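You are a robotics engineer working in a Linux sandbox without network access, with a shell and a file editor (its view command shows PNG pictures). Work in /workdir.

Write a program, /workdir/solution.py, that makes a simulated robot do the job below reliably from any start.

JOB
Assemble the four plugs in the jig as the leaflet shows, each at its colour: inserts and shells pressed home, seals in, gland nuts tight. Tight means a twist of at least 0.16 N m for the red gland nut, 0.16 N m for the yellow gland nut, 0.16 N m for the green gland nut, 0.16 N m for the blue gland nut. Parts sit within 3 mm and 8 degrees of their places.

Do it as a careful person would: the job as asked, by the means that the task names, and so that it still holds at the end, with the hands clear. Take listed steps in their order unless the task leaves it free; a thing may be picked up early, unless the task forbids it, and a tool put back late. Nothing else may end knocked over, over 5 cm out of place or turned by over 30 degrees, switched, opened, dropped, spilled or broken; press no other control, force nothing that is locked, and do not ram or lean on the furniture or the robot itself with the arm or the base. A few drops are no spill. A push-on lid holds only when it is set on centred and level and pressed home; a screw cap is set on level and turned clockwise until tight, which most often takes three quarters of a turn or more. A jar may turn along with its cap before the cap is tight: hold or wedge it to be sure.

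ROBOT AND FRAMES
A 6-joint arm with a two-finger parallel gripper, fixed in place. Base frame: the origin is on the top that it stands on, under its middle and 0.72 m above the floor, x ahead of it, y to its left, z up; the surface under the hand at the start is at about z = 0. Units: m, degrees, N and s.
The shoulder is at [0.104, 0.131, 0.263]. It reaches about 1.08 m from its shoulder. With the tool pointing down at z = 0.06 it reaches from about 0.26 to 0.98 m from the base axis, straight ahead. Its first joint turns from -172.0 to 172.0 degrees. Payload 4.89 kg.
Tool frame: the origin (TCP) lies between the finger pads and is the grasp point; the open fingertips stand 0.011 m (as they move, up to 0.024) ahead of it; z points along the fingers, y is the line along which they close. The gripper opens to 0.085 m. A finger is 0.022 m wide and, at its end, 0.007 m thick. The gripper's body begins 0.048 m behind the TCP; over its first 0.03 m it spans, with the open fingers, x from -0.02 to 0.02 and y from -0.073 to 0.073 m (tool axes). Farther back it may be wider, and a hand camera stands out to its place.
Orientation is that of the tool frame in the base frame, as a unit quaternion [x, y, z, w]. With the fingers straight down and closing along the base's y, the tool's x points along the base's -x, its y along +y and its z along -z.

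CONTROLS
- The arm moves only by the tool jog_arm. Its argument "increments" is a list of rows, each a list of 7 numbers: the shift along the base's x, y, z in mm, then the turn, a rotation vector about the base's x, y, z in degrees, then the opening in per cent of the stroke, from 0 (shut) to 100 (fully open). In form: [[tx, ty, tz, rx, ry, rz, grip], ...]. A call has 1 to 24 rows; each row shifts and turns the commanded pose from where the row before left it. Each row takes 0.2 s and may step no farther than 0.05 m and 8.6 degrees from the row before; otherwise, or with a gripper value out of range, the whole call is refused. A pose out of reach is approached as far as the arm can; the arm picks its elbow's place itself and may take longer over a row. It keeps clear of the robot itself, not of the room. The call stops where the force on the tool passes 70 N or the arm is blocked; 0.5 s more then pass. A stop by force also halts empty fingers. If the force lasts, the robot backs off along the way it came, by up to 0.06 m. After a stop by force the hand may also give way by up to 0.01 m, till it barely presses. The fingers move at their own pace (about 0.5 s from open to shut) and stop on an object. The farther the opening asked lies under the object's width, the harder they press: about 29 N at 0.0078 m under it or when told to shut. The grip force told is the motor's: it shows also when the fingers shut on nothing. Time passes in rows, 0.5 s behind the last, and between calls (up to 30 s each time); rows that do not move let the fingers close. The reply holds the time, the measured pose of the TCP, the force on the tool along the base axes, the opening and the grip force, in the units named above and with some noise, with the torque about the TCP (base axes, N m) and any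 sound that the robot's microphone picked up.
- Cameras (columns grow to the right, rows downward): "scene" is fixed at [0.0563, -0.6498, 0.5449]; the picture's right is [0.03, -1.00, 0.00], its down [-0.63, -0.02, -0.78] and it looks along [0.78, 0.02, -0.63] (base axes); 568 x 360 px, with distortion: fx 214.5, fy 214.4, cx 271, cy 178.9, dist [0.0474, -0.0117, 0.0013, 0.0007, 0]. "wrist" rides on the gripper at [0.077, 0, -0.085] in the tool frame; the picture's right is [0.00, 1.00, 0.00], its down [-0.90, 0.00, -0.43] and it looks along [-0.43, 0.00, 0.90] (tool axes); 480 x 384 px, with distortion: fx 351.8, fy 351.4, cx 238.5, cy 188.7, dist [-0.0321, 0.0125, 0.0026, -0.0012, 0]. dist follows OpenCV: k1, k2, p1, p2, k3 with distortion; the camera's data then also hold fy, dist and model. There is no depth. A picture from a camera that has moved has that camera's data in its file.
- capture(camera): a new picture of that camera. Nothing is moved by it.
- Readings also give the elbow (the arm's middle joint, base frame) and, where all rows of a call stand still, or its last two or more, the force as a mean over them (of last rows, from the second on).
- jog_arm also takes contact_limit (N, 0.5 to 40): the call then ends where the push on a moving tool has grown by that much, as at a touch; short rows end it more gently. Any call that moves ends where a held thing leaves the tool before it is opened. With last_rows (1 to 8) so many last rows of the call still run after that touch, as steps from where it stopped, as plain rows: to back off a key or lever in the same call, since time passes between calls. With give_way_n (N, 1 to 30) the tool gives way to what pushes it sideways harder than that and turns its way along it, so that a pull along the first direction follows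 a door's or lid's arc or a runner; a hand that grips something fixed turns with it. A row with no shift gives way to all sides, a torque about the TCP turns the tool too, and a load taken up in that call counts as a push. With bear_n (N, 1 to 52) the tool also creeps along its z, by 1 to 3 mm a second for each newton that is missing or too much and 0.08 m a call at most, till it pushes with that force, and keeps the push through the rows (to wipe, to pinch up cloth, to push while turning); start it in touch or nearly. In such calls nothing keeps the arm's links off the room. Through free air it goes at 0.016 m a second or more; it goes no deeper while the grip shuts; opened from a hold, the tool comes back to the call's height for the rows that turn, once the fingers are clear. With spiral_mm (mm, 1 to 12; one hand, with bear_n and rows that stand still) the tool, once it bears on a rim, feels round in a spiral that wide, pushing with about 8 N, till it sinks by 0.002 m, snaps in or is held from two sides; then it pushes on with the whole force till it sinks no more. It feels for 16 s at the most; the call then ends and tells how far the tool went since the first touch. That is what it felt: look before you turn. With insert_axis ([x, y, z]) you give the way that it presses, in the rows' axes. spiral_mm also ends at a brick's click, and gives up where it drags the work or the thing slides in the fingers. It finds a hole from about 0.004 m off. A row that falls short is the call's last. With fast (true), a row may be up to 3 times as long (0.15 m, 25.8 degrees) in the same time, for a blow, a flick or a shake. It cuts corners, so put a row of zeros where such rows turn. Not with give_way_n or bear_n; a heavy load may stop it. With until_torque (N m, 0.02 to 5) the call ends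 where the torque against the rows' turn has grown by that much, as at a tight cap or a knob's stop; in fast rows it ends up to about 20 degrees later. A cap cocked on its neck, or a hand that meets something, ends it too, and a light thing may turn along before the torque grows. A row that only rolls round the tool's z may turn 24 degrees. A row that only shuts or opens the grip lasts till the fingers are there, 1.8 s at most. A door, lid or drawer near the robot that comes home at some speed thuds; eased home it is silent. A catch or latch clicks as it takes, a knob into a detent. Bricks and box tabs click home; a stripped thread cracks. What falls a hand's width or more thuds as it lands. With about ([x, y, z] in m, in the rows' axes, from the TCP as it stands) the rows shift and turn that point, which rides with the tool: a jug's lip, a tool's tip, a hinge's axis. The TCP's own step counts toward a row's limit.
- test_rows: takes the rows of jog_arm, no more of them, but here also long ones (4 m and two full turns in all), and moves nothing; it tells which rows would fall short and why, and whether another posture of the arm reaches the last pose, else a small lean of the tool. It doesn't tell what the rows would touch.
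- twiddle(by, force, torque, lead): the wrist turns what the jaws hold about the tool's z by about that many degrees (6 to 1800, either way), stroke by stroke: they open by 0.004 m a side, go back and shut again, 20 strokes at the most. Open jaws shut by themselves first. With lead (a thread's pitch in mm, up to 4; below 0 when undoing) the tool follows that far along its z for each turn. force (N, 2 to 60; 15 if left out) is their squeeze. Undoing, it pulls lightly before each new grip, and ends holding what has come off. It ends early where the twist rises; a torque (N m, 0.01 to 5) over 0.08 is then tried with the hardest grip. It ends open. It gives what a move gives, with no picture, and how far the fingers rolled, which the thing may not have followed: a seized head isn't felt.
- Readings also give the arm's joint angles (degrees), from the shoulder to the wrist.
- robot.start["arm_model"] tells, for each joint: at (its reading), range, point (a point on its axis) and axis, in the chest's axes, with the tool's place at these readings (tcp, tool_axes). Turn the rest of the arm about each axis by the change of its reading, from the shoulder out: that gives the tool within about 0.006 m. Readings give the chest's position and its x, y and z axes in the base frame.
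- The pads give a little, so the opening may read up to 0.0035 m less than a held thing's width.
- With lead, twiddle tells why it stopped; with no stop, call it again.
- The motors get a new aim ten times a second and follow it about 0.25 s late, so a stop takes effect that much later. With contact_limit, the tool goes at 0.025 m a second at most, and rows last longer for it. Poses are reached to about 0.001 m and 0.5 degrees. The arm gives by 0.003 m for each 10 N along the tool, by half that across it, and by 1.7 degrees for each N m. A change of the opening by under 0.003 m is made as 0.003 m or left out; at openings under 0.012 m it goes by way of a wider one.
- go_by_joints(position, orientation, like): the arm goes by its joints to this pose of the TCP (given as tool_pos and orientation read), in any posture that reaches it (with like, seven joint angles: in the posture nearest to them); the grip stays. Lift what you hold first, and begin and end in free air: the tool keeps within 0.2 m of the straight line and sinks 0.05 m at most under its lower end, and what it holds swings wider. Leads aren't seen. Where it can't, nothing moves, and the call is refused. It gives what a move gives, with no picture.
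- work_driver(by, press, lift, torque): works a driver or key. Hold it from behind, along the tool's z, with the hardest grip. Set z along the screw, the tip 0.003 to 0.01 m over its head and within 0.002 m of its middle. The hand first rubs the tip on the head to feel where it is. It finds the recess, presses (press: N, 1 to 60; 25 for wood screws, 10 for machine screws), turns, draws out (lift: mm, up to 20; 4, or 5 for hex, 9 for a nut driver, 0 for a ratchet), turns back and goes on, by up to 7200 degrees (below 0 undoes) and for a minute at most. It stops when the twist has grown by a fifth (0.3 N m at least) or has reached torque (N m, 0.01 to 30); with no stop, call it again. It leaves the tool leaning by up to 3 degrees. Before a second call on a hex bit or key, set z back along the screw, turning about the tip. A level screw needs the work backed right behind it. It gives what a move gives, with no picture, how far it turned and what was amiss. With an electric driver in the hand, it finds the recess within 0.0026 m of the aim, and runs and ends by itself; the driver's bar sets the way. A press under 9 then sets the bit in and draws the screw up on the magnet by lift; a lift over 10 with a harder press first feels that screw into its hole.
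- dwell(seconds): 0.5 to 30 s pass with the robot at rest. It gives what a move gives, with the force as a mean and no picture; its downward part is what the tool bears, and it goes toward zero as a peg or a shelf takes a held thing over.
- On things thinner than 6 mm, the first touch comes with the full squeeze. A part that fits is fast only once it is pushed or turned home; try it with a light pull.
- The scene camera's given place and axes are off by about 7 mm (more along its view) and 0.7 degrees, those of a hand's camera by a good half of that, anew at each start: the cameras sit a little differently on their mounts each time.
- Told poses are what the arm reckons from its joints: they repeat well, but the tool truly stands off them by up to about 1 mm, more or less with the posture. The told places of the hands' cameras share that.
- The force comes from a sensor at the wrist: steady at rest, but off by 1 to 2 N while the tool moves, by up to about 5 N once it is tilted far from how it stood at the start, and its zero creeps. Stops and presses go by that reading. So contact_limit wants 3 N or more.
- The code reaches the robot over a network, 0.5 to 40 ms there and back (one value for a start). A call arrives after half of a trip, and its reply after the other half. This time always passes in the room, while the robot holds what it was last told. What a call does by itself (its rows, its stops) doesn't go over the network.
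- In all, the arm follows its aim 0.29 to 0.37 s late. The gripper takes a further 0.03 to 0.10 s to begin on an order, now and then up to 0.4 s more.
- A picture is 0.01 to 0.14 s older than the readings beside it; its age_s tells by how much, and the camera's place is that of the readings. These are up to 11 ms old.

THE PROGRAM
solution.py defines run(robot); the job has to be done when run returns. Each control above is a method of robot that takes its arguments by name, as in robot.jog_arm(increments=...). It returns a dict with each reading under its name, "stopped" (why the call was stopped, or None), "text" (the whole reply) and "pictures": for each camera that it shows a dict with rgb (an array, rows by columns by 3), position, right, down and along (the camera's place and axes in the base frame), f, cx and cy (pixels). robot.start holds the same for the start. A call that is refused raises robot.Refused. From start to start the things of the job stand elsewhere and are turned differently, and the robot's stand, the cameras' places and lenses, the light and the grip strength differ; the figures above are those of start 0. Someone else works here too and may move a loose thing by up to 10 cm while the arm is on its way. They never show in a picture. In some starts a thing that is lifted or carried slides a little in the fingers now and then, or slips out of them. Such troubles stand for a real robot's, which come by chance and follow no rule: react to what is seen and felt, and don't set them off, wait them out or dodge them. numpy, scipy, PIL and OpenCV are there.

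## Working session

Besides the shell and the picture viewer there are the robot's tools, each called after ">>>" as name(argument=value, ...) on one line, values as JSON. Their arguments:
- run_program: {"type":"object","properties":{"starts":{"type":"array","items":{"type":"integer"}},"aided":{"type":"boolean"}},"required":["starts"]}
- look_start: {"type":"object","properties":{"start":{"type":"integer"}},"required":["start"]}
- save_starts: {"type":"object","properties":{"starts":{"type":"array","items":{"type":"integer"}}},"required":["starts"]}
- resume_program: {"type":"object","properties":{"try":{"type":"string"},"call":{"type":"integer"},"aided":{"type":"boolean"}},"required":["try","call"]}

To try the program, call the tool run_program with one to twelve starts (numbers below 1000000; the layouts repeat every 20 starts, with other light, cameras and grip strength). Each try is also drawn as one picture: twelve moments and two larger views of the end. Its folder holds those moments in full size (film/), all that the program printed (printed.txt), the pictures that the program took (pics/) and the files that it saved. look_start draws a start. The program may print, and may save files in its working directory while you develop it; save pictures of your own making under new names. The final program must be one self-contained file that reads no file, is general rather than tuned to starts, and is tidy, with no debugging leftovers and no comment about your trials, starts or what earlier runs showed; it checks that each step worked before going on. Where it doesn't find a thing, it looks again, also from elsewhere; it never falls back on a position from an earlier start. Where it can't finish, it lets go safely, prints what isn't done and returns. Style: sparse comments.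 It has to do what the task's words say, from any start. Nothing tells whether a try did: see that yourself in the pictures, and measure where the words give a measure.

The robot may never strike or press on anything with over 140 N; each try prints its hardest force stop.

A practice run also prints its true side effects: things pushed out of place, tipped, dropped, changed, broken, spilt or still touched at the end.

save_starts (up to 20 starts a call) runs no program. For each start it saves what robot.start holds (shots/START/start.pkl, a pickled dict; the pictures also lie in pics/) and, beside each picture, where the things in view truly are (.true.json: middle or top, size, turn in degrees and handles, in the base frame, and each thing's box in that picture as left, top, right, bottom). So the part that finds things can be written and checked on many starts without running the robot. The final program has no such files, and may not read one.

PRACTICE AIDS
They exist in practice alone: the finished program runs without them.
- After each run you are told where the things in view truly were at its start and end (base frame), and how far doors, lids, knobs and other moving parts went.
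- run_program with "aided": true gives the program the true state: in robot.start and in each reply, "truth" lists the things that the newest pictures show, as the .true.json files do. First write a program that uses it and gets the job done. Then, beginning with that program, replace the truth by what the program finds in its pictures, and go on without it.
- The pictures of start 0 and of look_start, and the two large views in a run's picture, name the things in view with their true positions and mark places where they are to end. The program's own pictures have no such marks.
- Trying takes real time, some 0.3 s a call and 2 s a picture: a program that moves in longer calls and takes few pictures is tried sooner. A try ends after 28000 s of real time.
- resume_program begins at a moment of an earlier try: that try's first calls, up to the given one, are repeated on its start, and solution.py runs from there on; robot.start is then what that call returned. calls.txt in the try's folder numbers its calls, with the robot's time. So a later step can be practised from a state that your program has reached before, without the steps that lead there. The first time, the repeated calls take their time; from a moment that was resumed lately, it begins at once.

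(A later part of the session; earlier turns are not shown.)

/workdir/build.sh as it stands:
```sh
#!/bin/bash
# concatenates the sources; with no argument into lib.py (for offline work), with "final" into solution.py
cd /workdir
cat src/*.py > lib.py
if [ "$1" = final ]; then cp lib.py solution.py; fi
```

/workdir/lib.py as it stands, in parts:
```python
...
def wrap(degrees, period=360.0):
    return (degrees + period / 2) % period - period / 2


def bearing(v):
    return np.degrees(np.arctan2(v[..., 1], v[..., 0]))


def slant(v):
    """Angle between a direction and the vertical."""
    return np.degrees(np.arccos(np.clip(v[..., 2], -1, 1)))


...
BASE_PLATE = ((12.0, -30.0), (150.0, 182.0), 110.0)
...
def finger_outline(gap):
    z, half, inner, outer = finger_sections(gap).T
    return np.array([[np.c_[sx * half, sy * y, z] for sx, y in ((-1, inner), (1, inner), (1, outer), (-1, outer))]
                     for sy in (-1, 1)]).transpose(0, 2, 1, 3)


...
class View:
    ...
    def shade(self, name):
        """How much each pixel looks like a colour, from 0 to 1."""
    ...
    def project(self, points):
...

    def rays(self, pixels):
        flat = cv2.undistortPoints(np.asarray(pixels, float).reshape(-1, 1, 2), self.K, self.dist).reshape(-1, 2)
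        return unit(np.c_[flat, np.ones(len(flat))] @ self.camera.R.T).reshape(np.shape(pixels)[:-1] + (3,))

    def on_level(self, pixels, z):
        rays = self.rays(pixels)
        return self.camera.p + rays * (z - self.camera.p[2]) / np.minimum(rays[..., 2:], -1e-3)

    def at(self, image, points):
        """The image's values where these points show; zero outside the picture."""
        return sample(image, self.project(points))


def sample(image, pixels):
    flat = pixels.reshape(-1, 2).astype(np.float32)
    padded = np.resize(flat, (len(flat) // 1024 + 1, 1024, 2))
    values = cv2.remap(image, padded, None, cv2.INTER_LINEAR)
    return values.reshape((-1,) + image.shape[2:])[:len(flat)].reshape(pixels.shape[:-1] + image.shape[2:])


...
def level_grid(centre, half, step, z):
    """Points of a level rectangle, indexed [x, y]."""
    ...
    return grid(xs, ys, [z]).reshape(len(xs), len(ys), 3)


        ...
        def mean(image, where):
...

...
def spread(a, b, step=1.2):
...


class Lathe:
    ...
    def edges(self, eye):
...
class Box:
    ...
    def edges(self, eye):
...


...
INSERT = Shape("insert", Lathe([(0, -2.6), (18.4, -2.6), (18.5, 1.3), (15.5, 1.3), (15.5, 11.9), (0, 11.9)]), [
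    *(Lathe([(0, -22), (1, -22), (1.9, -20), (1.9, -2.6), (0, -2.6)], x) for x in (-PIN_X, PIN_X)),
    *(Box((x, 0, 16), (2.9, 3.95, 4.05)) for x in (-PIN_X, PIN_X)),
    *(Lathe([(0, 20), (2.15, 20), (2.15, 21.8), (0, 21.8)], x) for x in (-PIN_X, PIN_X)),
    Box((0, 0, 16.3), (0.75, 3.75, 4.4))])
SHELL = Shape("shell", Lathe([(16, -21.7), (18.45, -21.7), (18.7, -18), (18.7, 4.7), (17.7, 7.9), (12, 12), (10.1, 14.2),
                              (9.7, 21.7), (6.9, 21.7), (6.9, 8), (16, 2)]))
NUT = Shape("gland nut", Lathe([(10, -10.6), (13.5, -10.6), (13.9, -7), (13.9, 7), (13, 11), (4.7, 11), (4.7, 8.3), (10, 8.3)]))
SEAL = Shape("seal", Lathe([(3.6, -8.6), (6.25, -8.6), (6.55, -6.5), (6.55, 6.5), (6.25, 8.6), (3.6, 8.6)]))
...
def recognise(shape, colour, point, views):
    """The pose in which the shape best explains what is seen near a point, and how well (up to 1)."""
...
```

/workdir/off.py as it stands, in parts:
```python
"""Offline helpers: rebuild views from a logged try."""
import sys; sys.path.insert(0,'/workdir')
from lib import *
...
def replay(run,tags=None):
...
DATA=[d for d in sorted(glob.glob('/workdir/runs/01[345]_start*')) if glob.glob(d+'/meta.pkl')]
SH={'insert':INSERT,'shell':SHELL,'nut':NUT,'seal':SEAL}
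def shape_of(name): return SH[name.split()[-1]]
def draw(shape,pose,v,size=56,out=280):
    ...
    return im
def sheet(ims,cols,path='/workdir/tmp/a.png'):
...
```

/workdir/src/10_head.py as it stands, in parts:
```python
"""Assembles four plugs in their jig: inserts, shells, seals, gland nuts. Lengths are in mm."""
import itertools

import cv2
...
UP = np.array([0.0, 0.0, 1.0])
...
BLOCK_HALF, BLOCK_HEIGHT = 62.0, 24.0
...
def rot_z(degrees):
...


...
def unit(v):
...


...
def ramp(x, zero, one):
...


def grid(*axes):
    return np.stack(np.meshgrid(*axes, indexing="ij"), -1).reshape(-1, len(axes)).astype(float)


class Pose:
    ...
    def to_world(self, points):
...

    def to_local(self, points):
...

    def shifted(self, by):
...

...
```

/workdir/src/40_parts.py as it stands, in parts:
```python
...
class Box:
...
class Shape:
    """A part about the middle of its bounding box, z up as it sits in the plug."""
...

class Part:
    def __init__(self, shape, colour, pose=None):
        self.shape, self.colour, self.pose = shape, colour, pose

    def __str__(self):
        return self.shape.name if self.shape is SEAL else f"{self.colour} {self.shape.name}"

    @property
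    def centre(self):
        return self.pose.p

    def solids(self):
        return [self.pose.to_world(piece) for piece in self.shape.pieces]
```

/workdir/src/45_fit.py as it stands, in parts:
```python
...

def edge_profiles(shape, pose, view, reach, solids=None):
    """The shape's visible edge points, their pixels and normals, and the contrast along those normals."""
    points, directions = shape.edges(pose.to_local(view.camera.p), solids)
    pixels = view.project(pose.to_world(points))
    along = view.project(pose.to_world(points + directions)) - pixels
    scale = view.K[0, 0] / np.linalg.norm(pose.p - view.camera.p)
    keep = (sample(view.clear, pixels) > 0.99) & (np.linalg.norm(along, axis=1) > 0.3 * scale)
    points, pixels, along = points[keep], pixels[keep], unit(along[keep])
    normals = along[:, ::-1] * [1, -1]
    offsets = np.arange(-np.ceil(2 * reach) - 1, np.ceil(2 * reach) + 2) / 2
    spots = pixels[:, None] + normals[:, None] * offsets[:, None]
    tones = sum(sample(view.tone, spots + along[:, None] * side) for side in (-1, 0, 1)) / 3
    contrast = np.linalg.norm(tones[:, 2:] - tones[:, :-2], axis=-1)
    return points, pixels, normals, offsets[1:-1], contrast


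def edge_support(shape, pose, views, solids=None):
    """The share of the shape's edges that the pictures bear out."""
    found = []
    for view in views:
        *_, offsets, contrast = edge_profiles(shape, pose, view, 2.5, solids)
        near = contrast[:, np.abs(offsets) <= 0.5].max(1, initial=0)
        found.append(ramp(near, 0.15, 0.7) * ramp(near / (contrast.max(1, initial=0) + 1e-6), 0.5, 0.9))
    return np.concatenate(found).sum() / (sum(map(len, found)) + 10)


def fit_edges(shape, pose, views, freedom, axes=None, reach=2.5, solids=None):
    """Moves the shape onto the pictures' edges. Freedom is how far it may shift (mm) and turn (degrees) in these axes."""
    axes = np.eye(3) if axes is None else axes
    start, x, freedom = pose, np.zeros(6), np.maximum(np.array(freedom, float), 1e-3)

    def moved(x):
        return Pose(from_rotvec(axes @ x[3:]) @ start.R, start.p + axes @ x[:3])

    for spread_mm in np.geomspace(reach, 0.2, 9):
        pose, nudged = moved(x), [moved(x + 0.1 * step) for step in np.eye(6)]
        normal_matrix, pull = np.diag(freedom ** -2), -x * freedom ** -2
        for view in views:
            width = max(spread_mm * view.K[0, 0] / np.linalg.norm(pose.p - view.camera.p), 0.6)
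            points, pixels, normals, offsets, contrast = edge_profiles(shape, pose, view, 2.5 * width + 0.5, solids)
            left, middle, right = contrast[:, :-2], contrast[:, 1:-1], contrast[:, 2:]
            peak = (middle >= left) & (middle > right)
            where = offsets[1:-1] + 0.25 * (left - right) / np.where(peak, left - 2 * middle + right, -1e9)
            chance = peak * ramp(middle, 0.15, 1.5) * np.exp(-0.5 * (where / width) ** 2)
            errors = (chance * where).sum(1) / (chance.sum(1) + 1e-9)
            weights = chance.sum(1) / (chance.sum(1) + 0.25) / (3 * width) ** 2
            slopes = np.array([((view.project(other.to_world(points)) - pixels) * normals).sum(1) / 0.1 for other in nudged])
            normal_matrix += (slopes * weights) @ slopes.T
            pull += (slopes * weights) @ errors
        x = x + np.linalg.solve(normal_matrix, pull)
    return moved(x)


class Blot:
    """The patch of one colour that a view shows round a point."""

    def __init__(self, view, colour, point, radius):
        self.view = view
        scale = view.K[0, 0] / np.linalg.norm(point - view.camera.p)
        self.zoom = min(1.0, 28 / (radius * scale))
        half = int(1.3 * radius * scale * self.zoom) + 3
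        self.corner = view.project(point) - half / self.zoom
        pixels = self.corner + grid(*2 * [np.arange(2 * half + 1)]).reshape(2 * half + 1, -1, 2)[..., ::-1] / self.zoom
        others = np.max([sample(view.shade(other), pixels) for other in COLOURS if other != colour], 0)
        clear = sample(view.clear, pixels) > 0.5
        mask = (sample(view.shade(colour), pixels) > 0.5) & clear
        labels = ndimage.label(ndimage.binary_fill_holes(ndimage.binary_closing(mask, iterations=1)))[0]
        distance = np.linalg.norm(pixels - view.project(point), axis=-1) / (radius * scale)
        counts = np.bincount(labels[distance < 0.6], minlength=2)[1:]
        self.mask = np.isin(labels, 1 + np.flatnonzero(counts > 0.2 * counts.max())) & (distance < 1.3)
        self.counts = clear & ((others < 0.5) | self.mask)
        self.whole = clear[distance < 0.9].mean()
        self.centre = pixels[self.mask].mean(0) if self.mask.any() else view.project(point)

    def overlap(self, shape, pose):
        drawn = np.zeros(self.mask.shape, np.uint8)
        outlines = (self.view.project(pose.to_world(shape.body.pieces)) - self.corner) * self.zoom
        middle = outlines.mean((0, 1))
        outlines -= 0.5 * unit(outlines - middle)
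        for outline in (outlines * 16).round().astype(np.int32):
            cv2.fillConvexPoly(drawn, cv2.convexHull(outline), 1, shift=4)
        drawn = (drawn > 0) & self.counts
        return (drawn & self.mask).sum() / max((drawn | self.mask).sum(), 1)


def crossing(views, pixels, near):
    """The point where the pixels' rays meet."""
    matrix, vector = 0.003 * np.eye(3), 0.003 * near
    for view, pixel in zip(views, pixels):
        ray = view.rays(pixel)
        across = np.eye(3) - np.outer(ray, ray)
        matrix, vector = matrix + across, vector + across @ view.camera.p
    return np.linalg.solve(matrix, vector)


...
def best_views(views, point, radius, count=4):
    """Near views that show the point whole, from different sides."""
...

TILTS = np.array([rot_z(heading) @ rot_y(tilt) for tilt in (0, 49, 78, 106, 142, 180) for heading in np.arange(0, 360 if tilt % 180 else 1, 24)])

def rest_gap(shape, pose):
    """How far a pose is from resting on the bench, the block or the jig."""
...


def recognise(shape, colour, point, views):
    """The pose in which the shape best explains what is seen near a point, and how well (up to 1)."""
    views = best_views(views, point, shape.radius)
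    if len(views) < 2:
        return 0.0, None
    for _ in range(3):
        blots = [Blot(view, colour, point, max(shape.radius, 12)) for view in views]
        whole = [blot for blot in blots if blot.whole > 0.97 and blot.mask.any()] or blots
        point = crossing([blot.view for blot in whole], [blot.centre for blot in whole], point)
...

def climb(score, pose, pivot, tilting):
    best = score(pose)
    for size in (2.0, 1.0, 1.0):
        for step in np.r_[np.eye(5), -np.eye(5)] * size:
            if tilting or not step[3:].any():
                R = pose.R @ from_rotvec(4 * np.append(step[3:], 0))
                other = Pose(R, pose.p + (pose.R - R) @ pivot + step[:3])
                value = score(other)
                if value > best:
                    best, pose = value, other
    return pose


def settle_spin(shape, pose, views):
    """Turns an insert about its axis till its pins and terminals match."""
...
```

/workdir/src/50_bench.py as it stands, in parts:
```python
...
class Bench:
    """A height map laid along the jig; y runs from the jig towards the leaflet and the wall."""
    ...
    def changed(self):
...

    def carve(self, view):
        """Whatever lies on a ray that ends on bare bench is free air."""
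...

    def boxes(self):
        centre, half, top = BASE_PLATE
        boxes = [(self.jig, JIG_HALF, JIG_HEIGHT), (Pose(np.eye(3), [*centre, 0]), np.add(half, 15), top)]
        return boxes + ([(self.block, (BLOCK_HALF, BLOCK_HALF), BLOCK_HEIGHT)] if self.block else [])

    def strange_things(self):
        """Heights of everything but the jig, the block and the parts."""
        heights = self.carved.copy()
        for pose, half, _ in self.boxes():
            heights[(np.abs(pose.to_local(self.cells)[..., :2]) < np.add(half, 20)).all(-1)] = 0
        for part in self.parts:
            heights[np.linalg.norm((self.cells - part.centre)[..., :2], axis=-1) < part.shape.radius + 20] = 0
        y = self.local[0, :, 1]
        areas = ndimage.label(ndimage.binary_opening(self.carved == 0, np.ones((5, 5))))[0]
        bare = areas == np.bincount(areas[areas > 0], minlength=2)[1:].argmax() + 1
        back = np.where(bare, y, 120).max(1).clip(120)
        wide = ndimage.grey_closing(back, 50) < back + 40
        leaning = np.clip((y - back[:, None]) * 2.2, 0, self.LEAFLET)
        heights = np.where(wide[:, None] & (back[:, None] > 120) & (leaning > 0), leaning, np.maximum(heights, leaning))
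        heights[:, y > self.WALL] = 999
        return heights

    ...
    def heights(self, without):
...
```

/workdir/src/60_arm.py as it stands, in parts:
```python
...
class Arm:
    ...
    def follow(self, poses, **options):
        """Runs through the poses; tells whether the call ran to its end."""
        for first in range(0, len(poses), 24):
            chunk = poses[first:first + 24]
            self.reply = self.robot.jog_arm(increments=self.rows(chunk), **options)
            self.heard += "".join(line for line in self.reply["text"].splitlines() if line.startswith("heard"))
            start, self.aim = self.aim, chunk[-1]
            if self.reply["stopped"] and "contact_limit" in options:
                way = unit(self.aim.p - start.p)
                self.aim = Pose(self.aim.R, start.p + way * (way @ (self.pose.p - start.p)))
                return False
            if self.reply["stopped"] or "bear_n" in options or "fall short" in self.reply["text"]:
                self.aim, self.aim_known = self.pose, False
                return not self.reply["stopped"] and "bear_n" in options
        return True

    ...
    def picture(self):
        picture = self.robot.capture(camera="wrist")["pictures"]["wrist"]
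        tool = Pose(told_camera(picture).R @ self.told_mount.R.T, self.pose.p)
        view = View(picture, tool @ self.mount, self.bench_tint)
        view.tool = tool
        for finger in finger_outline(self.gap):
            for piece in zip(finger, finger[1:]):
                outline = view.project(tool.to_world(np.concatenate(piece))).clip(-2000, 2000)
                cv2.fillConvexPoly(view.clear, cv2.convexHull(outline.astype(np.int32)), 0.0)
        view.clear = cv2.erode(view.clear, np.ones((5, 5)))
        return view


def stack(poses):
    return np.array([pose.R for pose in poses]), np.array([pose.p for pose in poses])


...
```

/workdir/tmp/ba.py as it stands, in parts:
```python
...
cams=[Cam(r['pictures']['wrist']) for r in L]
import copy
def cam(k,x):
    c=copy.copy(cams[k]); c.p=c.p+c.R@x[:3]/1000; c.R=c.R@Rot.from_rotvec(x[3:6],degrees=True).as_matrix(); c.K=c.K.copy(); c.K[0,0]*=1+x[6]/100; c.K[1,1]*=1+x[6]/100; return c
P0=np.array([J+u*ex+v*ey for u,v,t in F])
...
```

```bash
cd /workdir; cat > tmp/r1.py <<'E'
import sys; sys.path.insert(0,'/workdir')
from off import *
# close views: recognise all three shapes at the true place (+noise)
rng=np.random.default_rng(0)
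for d in DATA[int(sys.argv[1])::2]:
    meta,V=replay(d,lambda r:r['tag'] not in('jig','survey')); V=V[1:]
    i=0
    while i<len(V)-1:
        if V[i].tag!=V[i+1].tag: i+=1; continue
        vs=V[i:i+2]; i+=2; tag=vs[0].tag
        aim=vs[0].on_level([240,160],20)
        t=min((t for t in meta['T'].values() if t['name']==tag),key=lambda t:np.linalg.norm(np.array(t['centre'])*1000-aim)); c=np.array(t['centre'])*1000
        sh=shape_of(tag); col='black' if sh is SEAL else tag.split()[0]; t0=time.time()
        q,p=recognise(sh,col,c+rng.normal(0,3,3),vs); t1=time.time()
        if p is None: print(d[-7:],tag,'NONE'); continue
        oth=[round(recognise(s,col,c,vs)[0],2) for s in (INSERT,SHELL,NUT) if s is not sh and sh is not SEAL]
        e=p.p-c; flag='!!!' if np.abs(e).max()>2.0 or abs(slant(p.axis)-t['tilt'])>5 or (sh is INSERT and t['tilt']<20 and abs(wrap(bearing(p.R[:,0])-t['yaw'],180))>3) else ''
        print(d[-7:],tag,f"q {q:.2f}",oth,e.round(1),'tilt',t['tilt'],round(slant(p.axis)),'yaw',round(wrap(bearing(p.R[:,0])-t['yaw'],180)) if sh is INSERT else '',f"{t1-t0:.1f}s",flag,flush=True)
E
(OMP_NUM_THREADS=1 python3 tmp/r1.py 0 > tmp/o0.txt 2>&1 &  OMP_NUM_THREADS=1 python3 tmp/r1.py 1 > tmp/o1.txt 2>&1; wait); cat tmp/o0.txt tmp/o1.txt > tmp/o.txt; wc -l tmp/o.txt; head -22 tmp/o.txt; echo; grep '!!!\|NONE\|Error' tmp/o.txt; echo; grep 'tilt 1[0-9][0-9]' tmp/o.txt
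```

```text
135 tmp/o.txt
_start0 red pin insert q 0.86 [np.float64(0.63), np.float64(0.54)] [ 0.  -0.1  0.6] tilt 0 0 yaw 0 2.2s 
_start0 yellow pin insert q 0.91 [np.float64(0.63), np.float64(0.55)] [-0.1  0.6  0.6] tilt 0 0 yaw 0 1.1s 
_start0 green pin insert q 0.85 [np.float64(0.62), np.float64(0.66)] [-0.8  0.   0.7] tilt 0 0 yaw 0 1.7s 
_start0 blue pin insert q 0.84 [np.float64(0.6), np.float64(0.55)] [-0.6  0.7  0.2] tilt 0 0 yaw 0 1.7s 
_start0 yellow gland nut q 0.96 [np.float64(0.54), np.float64(0.36)] [-0.2  0.1  0.3] tilt 0 1 yaw  0.2s 
_start0 cord seal q 0.91 [] [-0.1  0.9  0.2] tilt 0 0 yaw  0.2s 
_start0 yellow plug shell q 0.97 [np.float64(0.57), np.float64(0.43)] [-0.4  0.6 -0.3] tilt 0 0 yaw  0.1s 
start11 red pin insert q 0.85 [np.float64(0.41), np.float64(0.65)] [ 0.5  1.2 -0.1] tilt 106 106 yaw 0 2.2s 
start11 yellow pin insert q 0.91 [np.float64(0.6), np.float64(0.6)] [-0.3  0.7 -0.2] tilt 0 0 yaw 0 1.7s 
start11 green pin insert q 0.78 [np.float64(0.59), np.float64(0.62)] [0.6 0.9 0.8] tilt 0 166 yaw 7 1.1s !!!
start11 blue pin insert q 0.87 [np.float64(0.65), np.float64(0.54)] [ 0.1  1.  -0.7] tilt 0 0 yaw 1 2.2s 
start11 red gland nut q 0.96 [np.float64(0.55), np.float64(0.38)] [ 0.5  0.1 -1.3] tilt 0 1 yaw  0.2s 
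start11 cord seal q 0.90 [] [ 0.4  0.7 -0.1] tilt 0 1 yaw  0.2s 
start11 green plug shell q 0.96 [np.float64(0.63), np.float64(0.41)] [ 0.   0.7 -0.7] tilt 0 0 yaw  0.1s 
start13 red pin insert q 0.85 [np.float64(0.67), np.float64(0.5)] [-0.7  0.5 -0.6] tilt 0 0 yaw 0 1.7s 
start13 yellow pin insert q 0.89 [np.float64(0.58), np.float64(0.57)] [ 0.1  0.2 -0.5] tilt 0 0 yaw 1 1.6s 
start13 green pin insert q 0.77 [np.float64(0.33), np.float64(0.59)] [-0.6  0.3 -0.8] tilt 106 105 yaw 1 1.6s 
start13 blue pin insert q 0.72 [np.float64(0.59), np.float64(0.58)] [-2.6  3.3 -4.8] tilt 0 40 yaw 0 1.1s !!!
start15 red pin insert q 0.87 [np.float64(0.57), np.float64(0.59)] [0.9 0.  0.5] tilt 0 0 yaw 0 1.0s 
start15 yellow pin insert q 0.85 [np.float64(0.58), np.float64(0.6)] [-0.2 -1.  -0.2] tilt 4 3 yaw -1 1.6s 
start15 green pin insert q 0.73 [np.float64(0.54), np.float64(0.55)] [ 0.6 -0.3  0.6] tilt 0 0 yaw 0 1.6s 
start15 blue pin insert q 0.88 [np.float64(0.43), np.float64(0.65)] [ 0.2 -0.6  0.3] tilt 142 142 yaw 0 0.5s 

start11 green pin insert q 0.78 [np.float64(0.59), np.float64(0.62)] [0.6 0.9 0.8] tilt 0 166 yaw 7 1.1s !!!
start13 blue pin insert q 0.72 [np.float64(0.59), np.float64(0.58)] [-2.6  3.3 -4.8] tilt 0 40 yaw 0 1.1s !!!
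_start9 green pin insert q 0.53 [np.float64(0.52), np.float64(0.62)] [4.5 0.2 1.5] tilt 142 4 yaw -46 1.7s !!!
start16 red pin insert q 0.81 [np.float64(0.62), np.float64(0.62)] [-0.6  1.1  3. ] tilt 0 156 yaw -33 1.1s !!!
_start3 red pin insert q 0.66 [np.float64(0.49), np.float64(0.6)] [ 0.4 -0.7  1.1] tilt 0 144 yaw -37 1.0s !!!
_start3 green pin insert q 0.49 [0.0, 0.0] [-6.8  4.9 -5.3] tilt 4 80 yaw 39 1.5s !!!
start12 blue pin insert q 0.76 [np.float64(0.55), np.float64(0.58)] [ 0.1 -0.8  1.5] tilt 0 168 yaw 24 1.1s !!!
start14 green pin insert q 0.65 [np.float64(0.57), np.float64(0.54)] [-1.4  0.4 -1. ] tilt 0 40 yaw 71 1.5s !!!
start19 green pin insert q 0.62 [0.0, np.float64(0.56)] [-2.1 -0.3 -2.7] tilt 0 137 yaw -47 1.1s !!!
start17 green pin insert q 0.65 [np.float64(0.55), np.float64(0.53)] [1.1 0.5 0.4] tilt 0 39 yaw 61 1.6s !!!
_start2 green pin insert q 0.59 [np.float64(0.43), np.float64(0.45)] [-0.1  2.  -3. ] tilt 0 123 yaw -23 1.6s !!!

start11 red pin insert q 0.85 [np.float64(0.41), np.float64(0.65)] [ 0.5  1.2 -0.1] tilt 106 106 yaw 0 2.2s 
start13 green pin insert q 0.77 [np.float64(0.33), np.float64(0.59)] [-0.6  0.3 -0.8] tilt 106 105 yaw 1 1.6s 
start15 blue pin insert q 0.88 [np.float64(0.43), np.float64(0.65)] [ 0.2 -0.6  0.3] tilt 142 142 yaw 0 0.5s 
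_start9 green pin insert q 0.53 [np.float64(0.52), np.float64(0.62)] [4.5 0.2 1.5] tilt 142 4 yaw -46 1.7s !!!
_start9 blue pin insert q 0.90 [np.float64(0.51), np.float64(0.58)] [-0.2 -0.3  0.5] tilt 142 142 yaw 1 1.1s 
start18 blue pin insert q 0.91 [np.float64(0.45), np.float64(0.65)] [-0.1  0.  -0.7] tilt 142 143 yaw 1 1.0s 
_start1 red pin insert q 0.87 [np.float64(0.41), np.float64(0.67)] [ 0.  -1.1 -1.2] tilt 142 143 yaw -1 1.1s 
_start8 red pin insert q 0.93 [np.float64(0.57), np.float64(0.52)] [0.5 0.8 0.5] tilt 142 142 yaw 0 0.5s 
_start2 blue pin insert q 0.82 [np.float64(0.32), np.float64(0.63)] [-0.2  0.8  0.2] tilt 106 106 yaw 1 1.6s 
```

```bash
cd /workdir; cat > tmp/r2.py <<'E'
import sys; sys.path.insert(0,'/workdir')
from off import *
cases=[(11,'green'),(13,'blue'),(9,'green'),(16,'red'),(3,'red'),(3,'green'),(12,'blue'),(14,'green'),(19,'green'),(17,'green'),(2,'green'),(15,'green')]
ims=[]
for s,col in cases:
    d=[d for d in DATA if d.endswith('start%d'%s)][0]; tag=col+' pin insert'
    meta,V=replay(d,lambda r:r['tag']==tag); c=np.array(meta['T'][tag]['centre'])*1000
    for v in V[1:]:
        px=v.project(c); sc=v.K[0,0]/np.linalg.norm(c-v.camera.p); k=180/(64*sc); M=np.array([[k,0,90-k*px[0]],[0,k,90-k*px[1]]])
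        ims.append(cv2.warpAffine(v.rgb[:,:,::-1].astype(np.uint8),M,(180,180),flags=cv2.INTER_CUBIC)); cv2.putText(ims[-1],str(s),(3,15),0,.5,(255,255,255))
        ims.append(cv2.cvtColor(cv2.warpAffine((v.shade(col)*255).astype(np.uint8),M,(180,180)),cv2.COLOR_GRAY2BGR))
sheet(ims,8)
E
python3 tmp/r2.py
```

```text
(no output)
```

View /workdir/tmp/a.png

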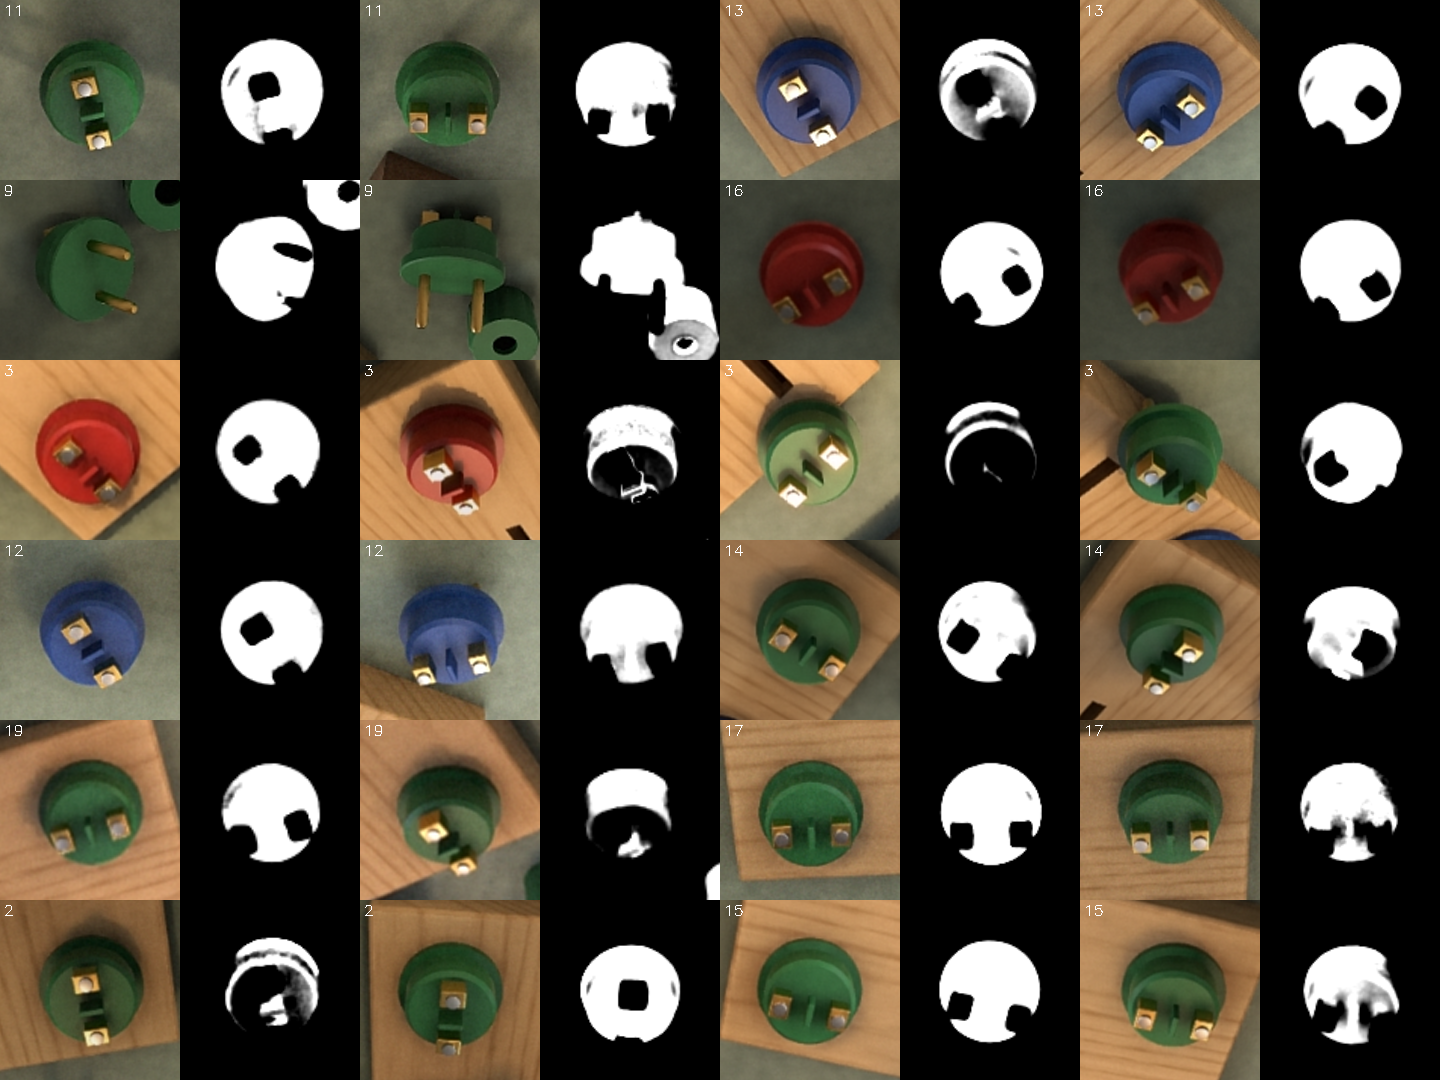

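```bash
cd /workdir; python3 - <<'E'
import re
s=open('src/45_fit.py').read()
a=s.index('def edge_profiles'); b=s.index('def edge_support')
s=s[:a]+'''def edge_pixels(shape, pose, view, solids=None):
    """The shape's visible edge points, their pixels and their normals in the picture."""
    points, directions = shape.edges(pose.to_local(view.camera.p), solids)
    pixels = view.project(pose.to_world(points))
    along = view.project(pose.to_world(points + directions)) - pixels
    keep = (sample(view.clear, pixels) > 0.99) & (np.linalg.norm(along, axis=1) > 0.3 * view.scale(pose.p))
    return points[keep], pixels[keep], unit(along[keep])[:, ::-1] * [1, -1]


def edge_profiles(view, pixels, normals, reach):
    """Offsets along the normals, and the contrast there."""
    offsets = np.arange(-np.ceil(2 * reach) - 1, np.ceil(2 * reach) + 2) / 2
    spots = pixels[:, None] + normals[:, None] * offsets[:, None]
    tones = sum(sample(view.tone, spots + normals[:, None, ::-1] * [side, -side]) for side in (-1, 0, 1)) / 3
    return offsets[1:-1], np.linalg.norm(tones[:, 2:] - tones[:, :-2], axis=-1)


'''+s[b:]
s=s.replace("*_, offsets, contrast = edge_profiles(shape, pose, view, 2.5, solids)","offsets, contrast = edge_profiles(view, *edge_pixels(shape, pose, view, solids)[1:], 2.5)")
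s=s.replace('''            width = max(spread_mm * view.K[0, 0] / np.linalg.norm(pose.p - view.camera.p), 0.6)
            points, pixels, normals, offsets, contrast = edge_profiles(shape, pose, view, 2.5 * width + 0.5, solids)
''','''            width = max(spread_mm * view.scale(pose.p), 0.6)
            points, pixels, normals = edge_pixels(shape, pose, view, solids)
            offsets, contrast = edge_profiles(view, pixels, normals, 2.5 * width + 0.5)
''')
s=s.replace("scale = view.K[0, 0] / np.linalg.norm(point - view.camera.p)","scale = view.scale(point)")
s=s.replace('''class Blot:''','''def slide(shape, colour, pose, views, shifts):
    """The pose after the shift at which the body's edges lie best on the rim of something of this colour."""
    score = 0
    for view in views:
        _, pixels, normals = edge_pixels(shape, pose, view, [shape.body])
        moves = (view.project(pose.p + shifts) - view.project(pose.p))[:, None]
        step = normals * max(0.7, 0.6 * view.scale(pose.p))
        contrast = np.linalg.norm(sample(view.tone, pixels + moves + step) - sample(view.tone, pixels + moves - step), axis=-1)
        inward = unit(view.project(pose.to_world(shape.middle)) - pixels) * 1.5 * view.scale(pose.p)
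        tinted = sample(view.shade(colour), pixels + moves + inward)
        score += (ramp(contrast, 0.2, 1.5) * (0.4 + tinted)).sum(1) / (len(pixels) + 10)
    return pose.shifted(shifts[np.argmax(score)])


class Blot:''')
a=s.index('    def overlap(self, shape, pose):'); b=s.index('def crossing')
s=s[:a]+'''    def draw(self, pose, pieces, grow):
        drawn = np.zeros(self.mask.shape, np.uint8)
        for piece in pieces:
            outline = (self.view.project(pose.to_world(piece)) - self.corner) * self.zoom
            outline += grow * unit(outline - outline.mean(0))
            cv2.fillConvexPoly(drawn, cv2.convexHull((outline * 16).round().astype(np.int32)), 1, shift=4)
        return drawn > 0

    def overlap(self, shape, pose, with_metal=False):
        counts = self.counts
        if with_metal:
            counts = counts & ~self.draw(pose, shape.pieces[len(shape.body.pieces):], 0.5)
        drawn = self.draw(pose, shape.body.pieces, -0.5)
        return (drawn & self.mask & counts).sum() / max(((drawn | self.mask) & counts).sum(), 1)


'''+s[b:]
a=s.index('def recognise'); b=s.index('def climb')
s=s[:a]+'''def blots_of(colour, point, radius, views):
    for _ in range(3):
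        blots = [Blot(view, colour, point, max(radius, 12)) for view in views]
        whole = [blot for blot in blots if blot.whole > 0.97 and blot.mask.any()] or blots
        point = crossing([blot.view for blot in whole], [blot.centre for blot in whole], point)
    return point, blots


def likeness(shape, colour, pose, views):
    """How well the pictures show this part in this pose, up to 1."""
    blots = [Blot(view, colour, pose.to_world(shape.middle), max(shape.radius, 12)) for view in views]
    overlaps = [blot.overlap(shape, pose, with_metal=True) for blot in blots]
    return 0.25 * (np.mean(overlaps) + max(overlaps)) + 0.5 * edge_support(shape, pose, views)


def polish(shape, pose, views, tilt):
    pose = fit_edges(shape, pose, views, [4, 4, 4, tilt, tilt, 0], pose.R, 1.5, [shape.body])
    return fit_edges(shape, settle_spin(shape, pose, views), views, [3, 3, 3, 5, 5, 10 * (shape is INSERT)], pose.R, 1.2)


def recognise(shape, colour, point, views, upright_only=False):
    """The pose in which the shape best explains what is seen near a point, and how well (up to 1)."""
    views = best_views(views, point, shape.radius)
    if len(views) < 2:
        return 0.0, None

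    def judged(pose):
        return likeness(shape, colour, pose, views) - 0.02 * min(rest_gap(shape, pose), 8) + 0.015 * (slant(pose.axis) < 12), pose

    span = np.arange(-8, 8.1, 1.0)
    standing = Pose(np.eye(3), [*point[:2], shape.half_height])
    results = [judged(polish(shape, slide(shape, colour, standing, views, grid(span, span, [0, 5] if shape is INSERT else [0])), views, 4))]
    if results[0][0] > SURE or upright_only:
        return results[0]
    point, blots = blots_of(colour, point, shape.radius, views)

    def overlap(pose):
        return np.mean([blot.overlap(shape, pose) for blot in blots])

    guesses = [Pose(R, point - R @ shape.middle) for R in TILTS]
    scores = np.array([overlap(pose) - 0.005 * min(rest_gap(shape, pose), 8) for pose in guesses])
    tried = []
    for i in np.argsort(-scores):
        if scores[i] < max(0.45, scores.max() - 0.15) or len(tried) == 5 or max(results, key=first)[0] > SURE:
            break
        if all(guesses[i].axis @ axis < 0.85 for axis in tried):
            tried.append(guesses[i].axis)
            results.append(judged(polish(shape, climb(overlap, guesses[i], shape.middle, tilting=i > 0), views, 15 if i else 4)))
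    return max(results, key=first)


'''+s[b:]
s=s.replace("TILTS = np.array","SURE = 0.8\nTILTS = np.array")
open('src/45_fit.py','w').write(s)
s=open('src/20_view.py').read()
s=s.replace('''    def rays(self''','''    def scale(self, point):
        """Pixels to the mm at a point."""
        return self.K[0, 0] / np.linalg.norm(point - self.camera.p)

    def rays(self''')
open('src/20_view.py','w').write(s)
s=open('src/10_head.py').read()
s=s.replace('''def grid(''','''def first(item):
    return item[0]


def grid(''')
open('src/10_head.py','w').write(s)
s=open('src/60_arm.py').read()
s=s.replace("for first in range(0, len(poses), 24):\n            chunk = poses[first:first + 24]","for begin in range(0, len(poses), 24):\n            chunk = poses[begin:begin + 24]")
open('src/60_arm.py','w').write(s)
E
./build.sh; sed -i 's/oth=\[round(recognise(s,col,c,vs)\[0\],2)/oth=[round(float(recognise(s,col,c,vs)[0]),2)/' tmp/r1.py
cat > par.sh <<'E'
#!/bin/bash
cd /workdir; export OMP_NUM_THREADS=1
python3 $1 0 > tmp/o0.txt 2>&1 & python3 $1 1 > tmp/o1.txt 2>&1; wait; cat tmp/o0.txt tmp/o1.txt > tmp/o.txt
E
chmod +x par.sh; ./par.sh tmp/r1.py; wc -l tmp/o.txt; grep '!!!\|NONE\|Error' tmp/o.txt; echo; grep 'tilt 1[0-9][0-9]' tmp/o.txt; echo; sed 's/.* q //' tmp/o.txt | sort -n | head -14; for k in insert nut shell seal; do grep $k tmp/o.txt | sed 's/.* q //' | cut -c1-4 | sort -n | awk '{a[NR]=$1} END{print a[1],a[int(NR/4)],a[int(NR/2)],a[NR]}'; done
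```

```text
135 tmp/o.txt
_start9 green pin insert q 0.48 [0.46, 0.54] [ 1.2 -0.2 -0.7] tilt 142 3 yaw -38 3.4s !!!

start11 red pin insert q 0.86 [0.45, 0.58] [ 0.5  1.2 -0.1] tilt 106 106 yaw 0 1.2s 
start13 green pin insert q 0.83 [0.42, 0.55] [-0.6  0.3 -0.8] tilt 106 105 yaw 1 1.2s 
start15 blue pin insert q 0.88 [0.47, 0.59] [ 0.2 -0.6  0.3] tilt 142 142 yaw 0 1.2s 
_start9 green pin insert q 0.48 [0.46, 0.54] [ 1.2 -0.2 -0.7] tilt 142 3 yaw -38 3.4s !!!
_start9 blue pin insert q 0.90 [0.47, 0.57] [-0.2 -0.3  0.5] tilt 142 142 yaw 1 1.2s 
start18 blue pin insert q 0.93 [0.48, 0.59] [-0.1  0.  -0.7] tilt 142 143 yaw 1 1.2s 
_start1 red pin insert q 0.89 [0.47, 0.63] [ 0.  -1.1 -1.2] tilt 142 143 yaw -1 1.2s 
_start8 red pin insert q 0.94 [0.49, 0.49] [0.5 0.8 0.5] tilt 142 142 yaw 0 1.2s 
_start2 blue pin insert q 0.84 [0.38, 0.6] [-0.2  0.8  0.2] tilt 106 106 yaw 1 1.2s 

0.48 [0.46, 0.54] [ 1.2 -0.2 -0.7] tilt 142 3 yaw -38 3.4s !!!
0.73 [0.46, 0.47] [ 0.1  0.2 -0. ] tilt 4 5 yaw 0 3.5s 
0.74 [0.47, 0.57] [-0.5  0.1 -0.5] tilt 0 0 yaw -1 3.5s 
0.76 [0.47, 0.42] [-0.3 -0.3 -0.7] tilt 0 0 yaw 0 3.5s 
0.76 [0.49, 0.51] [ 0.2  0.8 -0.5] tilt 0 0 yaw -1 3.5s 
0.77 [0.52, 0.51] [ 0.6 -0.3  0.6] tilt 0 0 yaw 0 3.5s 
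0.78 [0.51, 0.48] [ 0.4 -0.2  0.2] tilt 0 0 yaw -1 3.6s 
0.78 [0.57, 0.54] [-0.7  0.5 -1.3] tilt 0 0 yaw 0 3.4s 
0.80 [0.56, 0.48] [-0.9  1.2  0.4] tilt 0 0 yaw 0 0.6s 
0.81 [0.35, 0.32] [-0.2 -0.8 -1.4] tilt 0 1 yaw  0.1s 
0.81 [0.55, 0.49] [-0.3 -0.5  0. ] tilt 0 0 yaw 0 0.7s 
0.81 [0.56, 0.49] [-0.4  0.8 -0.9] tilt 0 0 yaw 1 0.6s 
0.81 [0.58, 0.51] [-0.2  0.2 -0.7] tilt 0 0 yaw 0 0.6s 
0.82 [0.55, 0.5] [0.1 0.7 0.2] tilt 0 0 yaw 0 0.6s 
0.48 0.83 0.86 0.94
0.81 0.89 0.93 0.95
0.86 0.89 0.94 0.96
0.82 0.89 0.91 0.93
```

```bash
cd /workdir; python3 - <<'E'
s=open('src/20_view.py').read()
s=s.replace('''def sample(image''','''    def without(self, solids, margin=2):
        """The same view with these convex solids left out of account."""
        view = copy.copy(self)
        hidden = np.zeros(self.clear.shape, np.uint8)
        for points in solids:
            pixels = self.project(points)
            if (pixels > -1000).all():
                cv2.fillConvexPoly(hidden, cv2.convexHull(pixels.clip(-2000, 2000).round().astype(np.int32)), 1)
        view.clear = self.clear * (1 - cv2.dilate(hidden, np.ones((2 * margin + 1,) * 2)))
        return view


def sample(image''').replace("self.project(points))\n\n\n    def without","self.project(points))\n\n    def without")
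open('src/20_view.py','w').write(s)
s=open('src/10_head.py').read()
s=s.replace("import itertools\n","import copy\nimport itertools\n")
open('src/10_head.py','w').write(s)
s=open('src/60_arm.py').read()
a=s.index("        for finger in finger_outline(self.gap):"); b=s.index("def stack")
s=s[:a]+'''        return view.without([tool.to_world(np.concatenate(piece)) for finger in finger_outline(self.gap) for piece in zip(finger, finger[1:])])


'''+s[b:]
open('src/60_arm.py','w').write(s)
s=open('src/40_parts.py').read()
s=s.replace('''

class Part:''','''BLOCK = Shape("block", Box((0, 0, 0), (BLOCK_HALF, BLOCK_HALF, BLOCK_HEIGHT / 2)))


class Part:''')
open('src/40_parts.py','w').write(s)
s=open('src/50_bench.py').read()
s=s.replace('''    def boxes(self):''','''    def find_block(self, views):
        """Places the slotted block: a square that stands free on the bench."""
        self.block = None
        solid, other = (self.carved > BLOCK_HEIGHT + 1).astype(np.float32), self.within_boxes(0)
        around = level_grid((0, 0), (120, 120), self.COARSE, 0)
        guesses = []
        for yaw in np.arange(0, 90, 3.0):
            outside = np.abs(around @ rot_z(yaw)).max(-1) - BLOCK_HALF
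            inner, ring = (cv2.filter2D(image, -1, (where / where.sum()).astype(np.float32)) for image, where in (
                (np.where(other, 0.6, solid), outside < 0), (np.where(other, 0.6, 1 - solid), (outside > 0) & (outside < 15))))
            score = inner ** 3 * ring * (np.abs(self.local[..., :2]) < (480, 280)).all(-1)
            place = self.cells[np.unravel_index(score.argmax(), score.shape)]
            guesses.append((score.max(), Pose(self.frame.R @ rot_z(yaw), place + BLOCK_HEIGHT / 2 * UP)))
        score, pose = max(guesses, key=first)
        views = best_views(views, pose.p, 70, 6)
        if score > 0.35 and views:
            self.block = fit_edges(BLOCK, pose, views, [6, 6, 0.5, 0, 0, 5], reach=4)
        self.changed()

    def within_boxes(self, margin):
        return np.any([(np.abs(pose.to_local(self.cells)[..., :2]) < np.add(half, margin)).all(-1) for pose, half, _ in self.boxes()], 0)

    def boxes(self):''')
s=s.replace('''        for pose, half, _ in self.boxes():
            heights[(np.abs(pose.to_local(self.cells)[..., :2]) < np.add(half, 20)).all(-1)] = 0
''','''        heights[self.within_boxes(20)] = 0
''')
open('src/50_bench.py','w').write(s)
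E
./build.sh; cat > tmp/b1.py <<'E'
import sys; sys.path.insert(0,'/workdir')
from off import *
for d in DATA[int(sys.argv[1])::2]:
    meta,V=replay(d,lambda r:r['tag'] in('jig','survey')); b=Bench(Pose(*meta['jig']))
    for v in V: b.carve(v)
    t0=time.time(); b.find_block(V); t=meta['T']['slotted block']
    print(d[-7:],None if b.block is None else ((b.block.p-np.array(t['centre'])*1000).round(1),round(wrap(bearing(b.block.R[:,0])-t['yaw'],90),1)),t['size'],round(time.time()-t0,1))
E
./par.sh tmp/b1.py; cat tmp/o.txt
```

```text
_start0 (array([-1.1,  0.6, -0.2]), np.float64(-0.1)) [0.124, 0.124, 0.024] 0.5
start11 (array([-0.3,  1.1, -0.2]), np.float64(0.5)) [0.124, 0.124, 0.024] 0.5
start13 (array([-0.7, -0.7, -0.1]), np.float64(0.5)) [0.124, 0.124, 0.024] 0.5
Traceback (most recent call last):
  File "/workdir/tmp/b1.py", line 6, in <module>
    t0=time.time(); b.find_block(V); t=meta['T']['slotted block']
                                       ~~~~~~~~~^^^^^^^^^^^^^^^^^
KeyError: 'slotted block'
_start1 (array([-0.6, -0.4, -0.2]), np.float64(-0.2)) [0.124, 0.124, 0.024] 0.5
Traceback (most recent call last):
  File "/workdir/tmp/b1.py", line 6, in <module>
    t0=time.time(); b.find_block(V); t=meta['T']['slotted block']
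                                       ~~~~~~~~~^^^^^^^^^^^^^^^^^
KeyError: 'slotted block'
```

```bash
cd /workdir; cat > tmp/b1.py <<'E'
import sys; sys.path.insert(0,'/workdir')
from off import *
for d in DATA[int(sys.argv[1])::2]:
    meta,V=replay(d,lambda r:r['tag'] in('jig','survey')); b=Bench(Pose(*meta['jig']))
    for v in V: b.carve(v)
    t0=time.time(); b.find_block(V); t=[t for n,t in meta['T'].items() if 'block' in n or 'tray' in n or 'holder' in n]
    if not t: print(d[-7:],b.block and b.block.p,[n for n in meta['T'] if n.split()[-1] not in SH and 'seal' not in n]); continue
    t=t[0]
    print(d[-7:],None if b.block is None else ((b.block.p-np.array(t['centre'])*1000).round(1).tolist(),float(round(wrap(bearing(b.block.R[:,0])-t['yaw'],90),1))),t['size'][0],t['name'])
E
./par.sh tmp/b1.py; cat tmp/o.txt | cut -c1-200
```

```text
_start0 ([-1.1, 0.6, -0.2], -0.1) 0.124 slotted block
start11 ([-0.3, 1.1, -0.2], 0.5) 0.124 slotted block
start13 ([-0.7, -0.7, -0.1], 0.5) 0.124 slotted block
start15 [ 416.2 -151.4   10.4] []
_start5 [ 453.5 -169.7   11.5] []
_start9 ([-0.6, -0.4, -0.2], 0.1) 0.124 slotted block
start16 ([0.4, 0.2, -0.6], 0.1) 0.124 slotted block
start18 [ 268.7 -230.1   11.6] []
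_start3 [ 258.9 -296.1   11.1] []
_start6 [ 214.6 -308.8   11.4] []
_start1 ([-0.6, -0.4, -0.2], -0.2) 0.124 slotted block
start12 [ 241.1 -256.3   11.3] []
start14 [ 217.1 -320.2   11.6] []
start19 ([-1.0, -0.3, -0.3], -0.3) 0.124 slotted block
_start8 [ 178.2 -364.6   11.8] []
start10 ([-0.7, -0.2, -0.4], -0.2) 0.124 slotted block
start17 ([-1.0, 0.7, -0.9], 0.4) 0.124 slotted block
_start2 ([-0.4, 0.5, 0.0], -0.3) 0.124 slotted block
_start4 ([0.4, 0.3, -0.9], -0.2) 0.124 slotted block
_start7 ([-0.1, 0.1, -0.8], 0.6) 0.124 slotted block
```

```bash
cd /workdir; cat > tmp/p1.py <<'E'
import sys; sys.path.insert(0,'/workdir')
from off import *
ims=[]
for s,pt in ((11,(150,-146,20)),(4,(180,-63,20)),(18,(120,-240,20)),(2,(160,-160,20))):
    d=[d for d in DATA if d.endswith('start%d'%s)][0]; meta,V=replay(d)
    for v in best_views(V,np.array(pt,float),40,3):
        im=np.ascontiguousarray(np.clip(v.rgb[:,:,::-1]*1.4,0,255).astype(np.uint8))
        c,h,top=BASE_PLATE
        for z,col in((0,(0,255,255)),):
            P=np.array([[c[0]+a*h[0],c[1]+b*h[1],z] for a,b in((1,1),(1,-1),(-1,-1),(-1,1),(1,1))]); 
            for a,b in zip(P,P[1:]):
                for q in v.project(spread(a,b,8)):
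                    if abs(q).max()<1000: cv2.circle(im,tuple(q.astype(int)),1,col,-1)
        cv2.putText(im,f"{s} {v.camera.p.round()}",(3,15),0,.5,(255,255,255)); ims.append(im)
sheet(ims,3)
E
python3 tmp/p1.py
```

```text
(no output)
```

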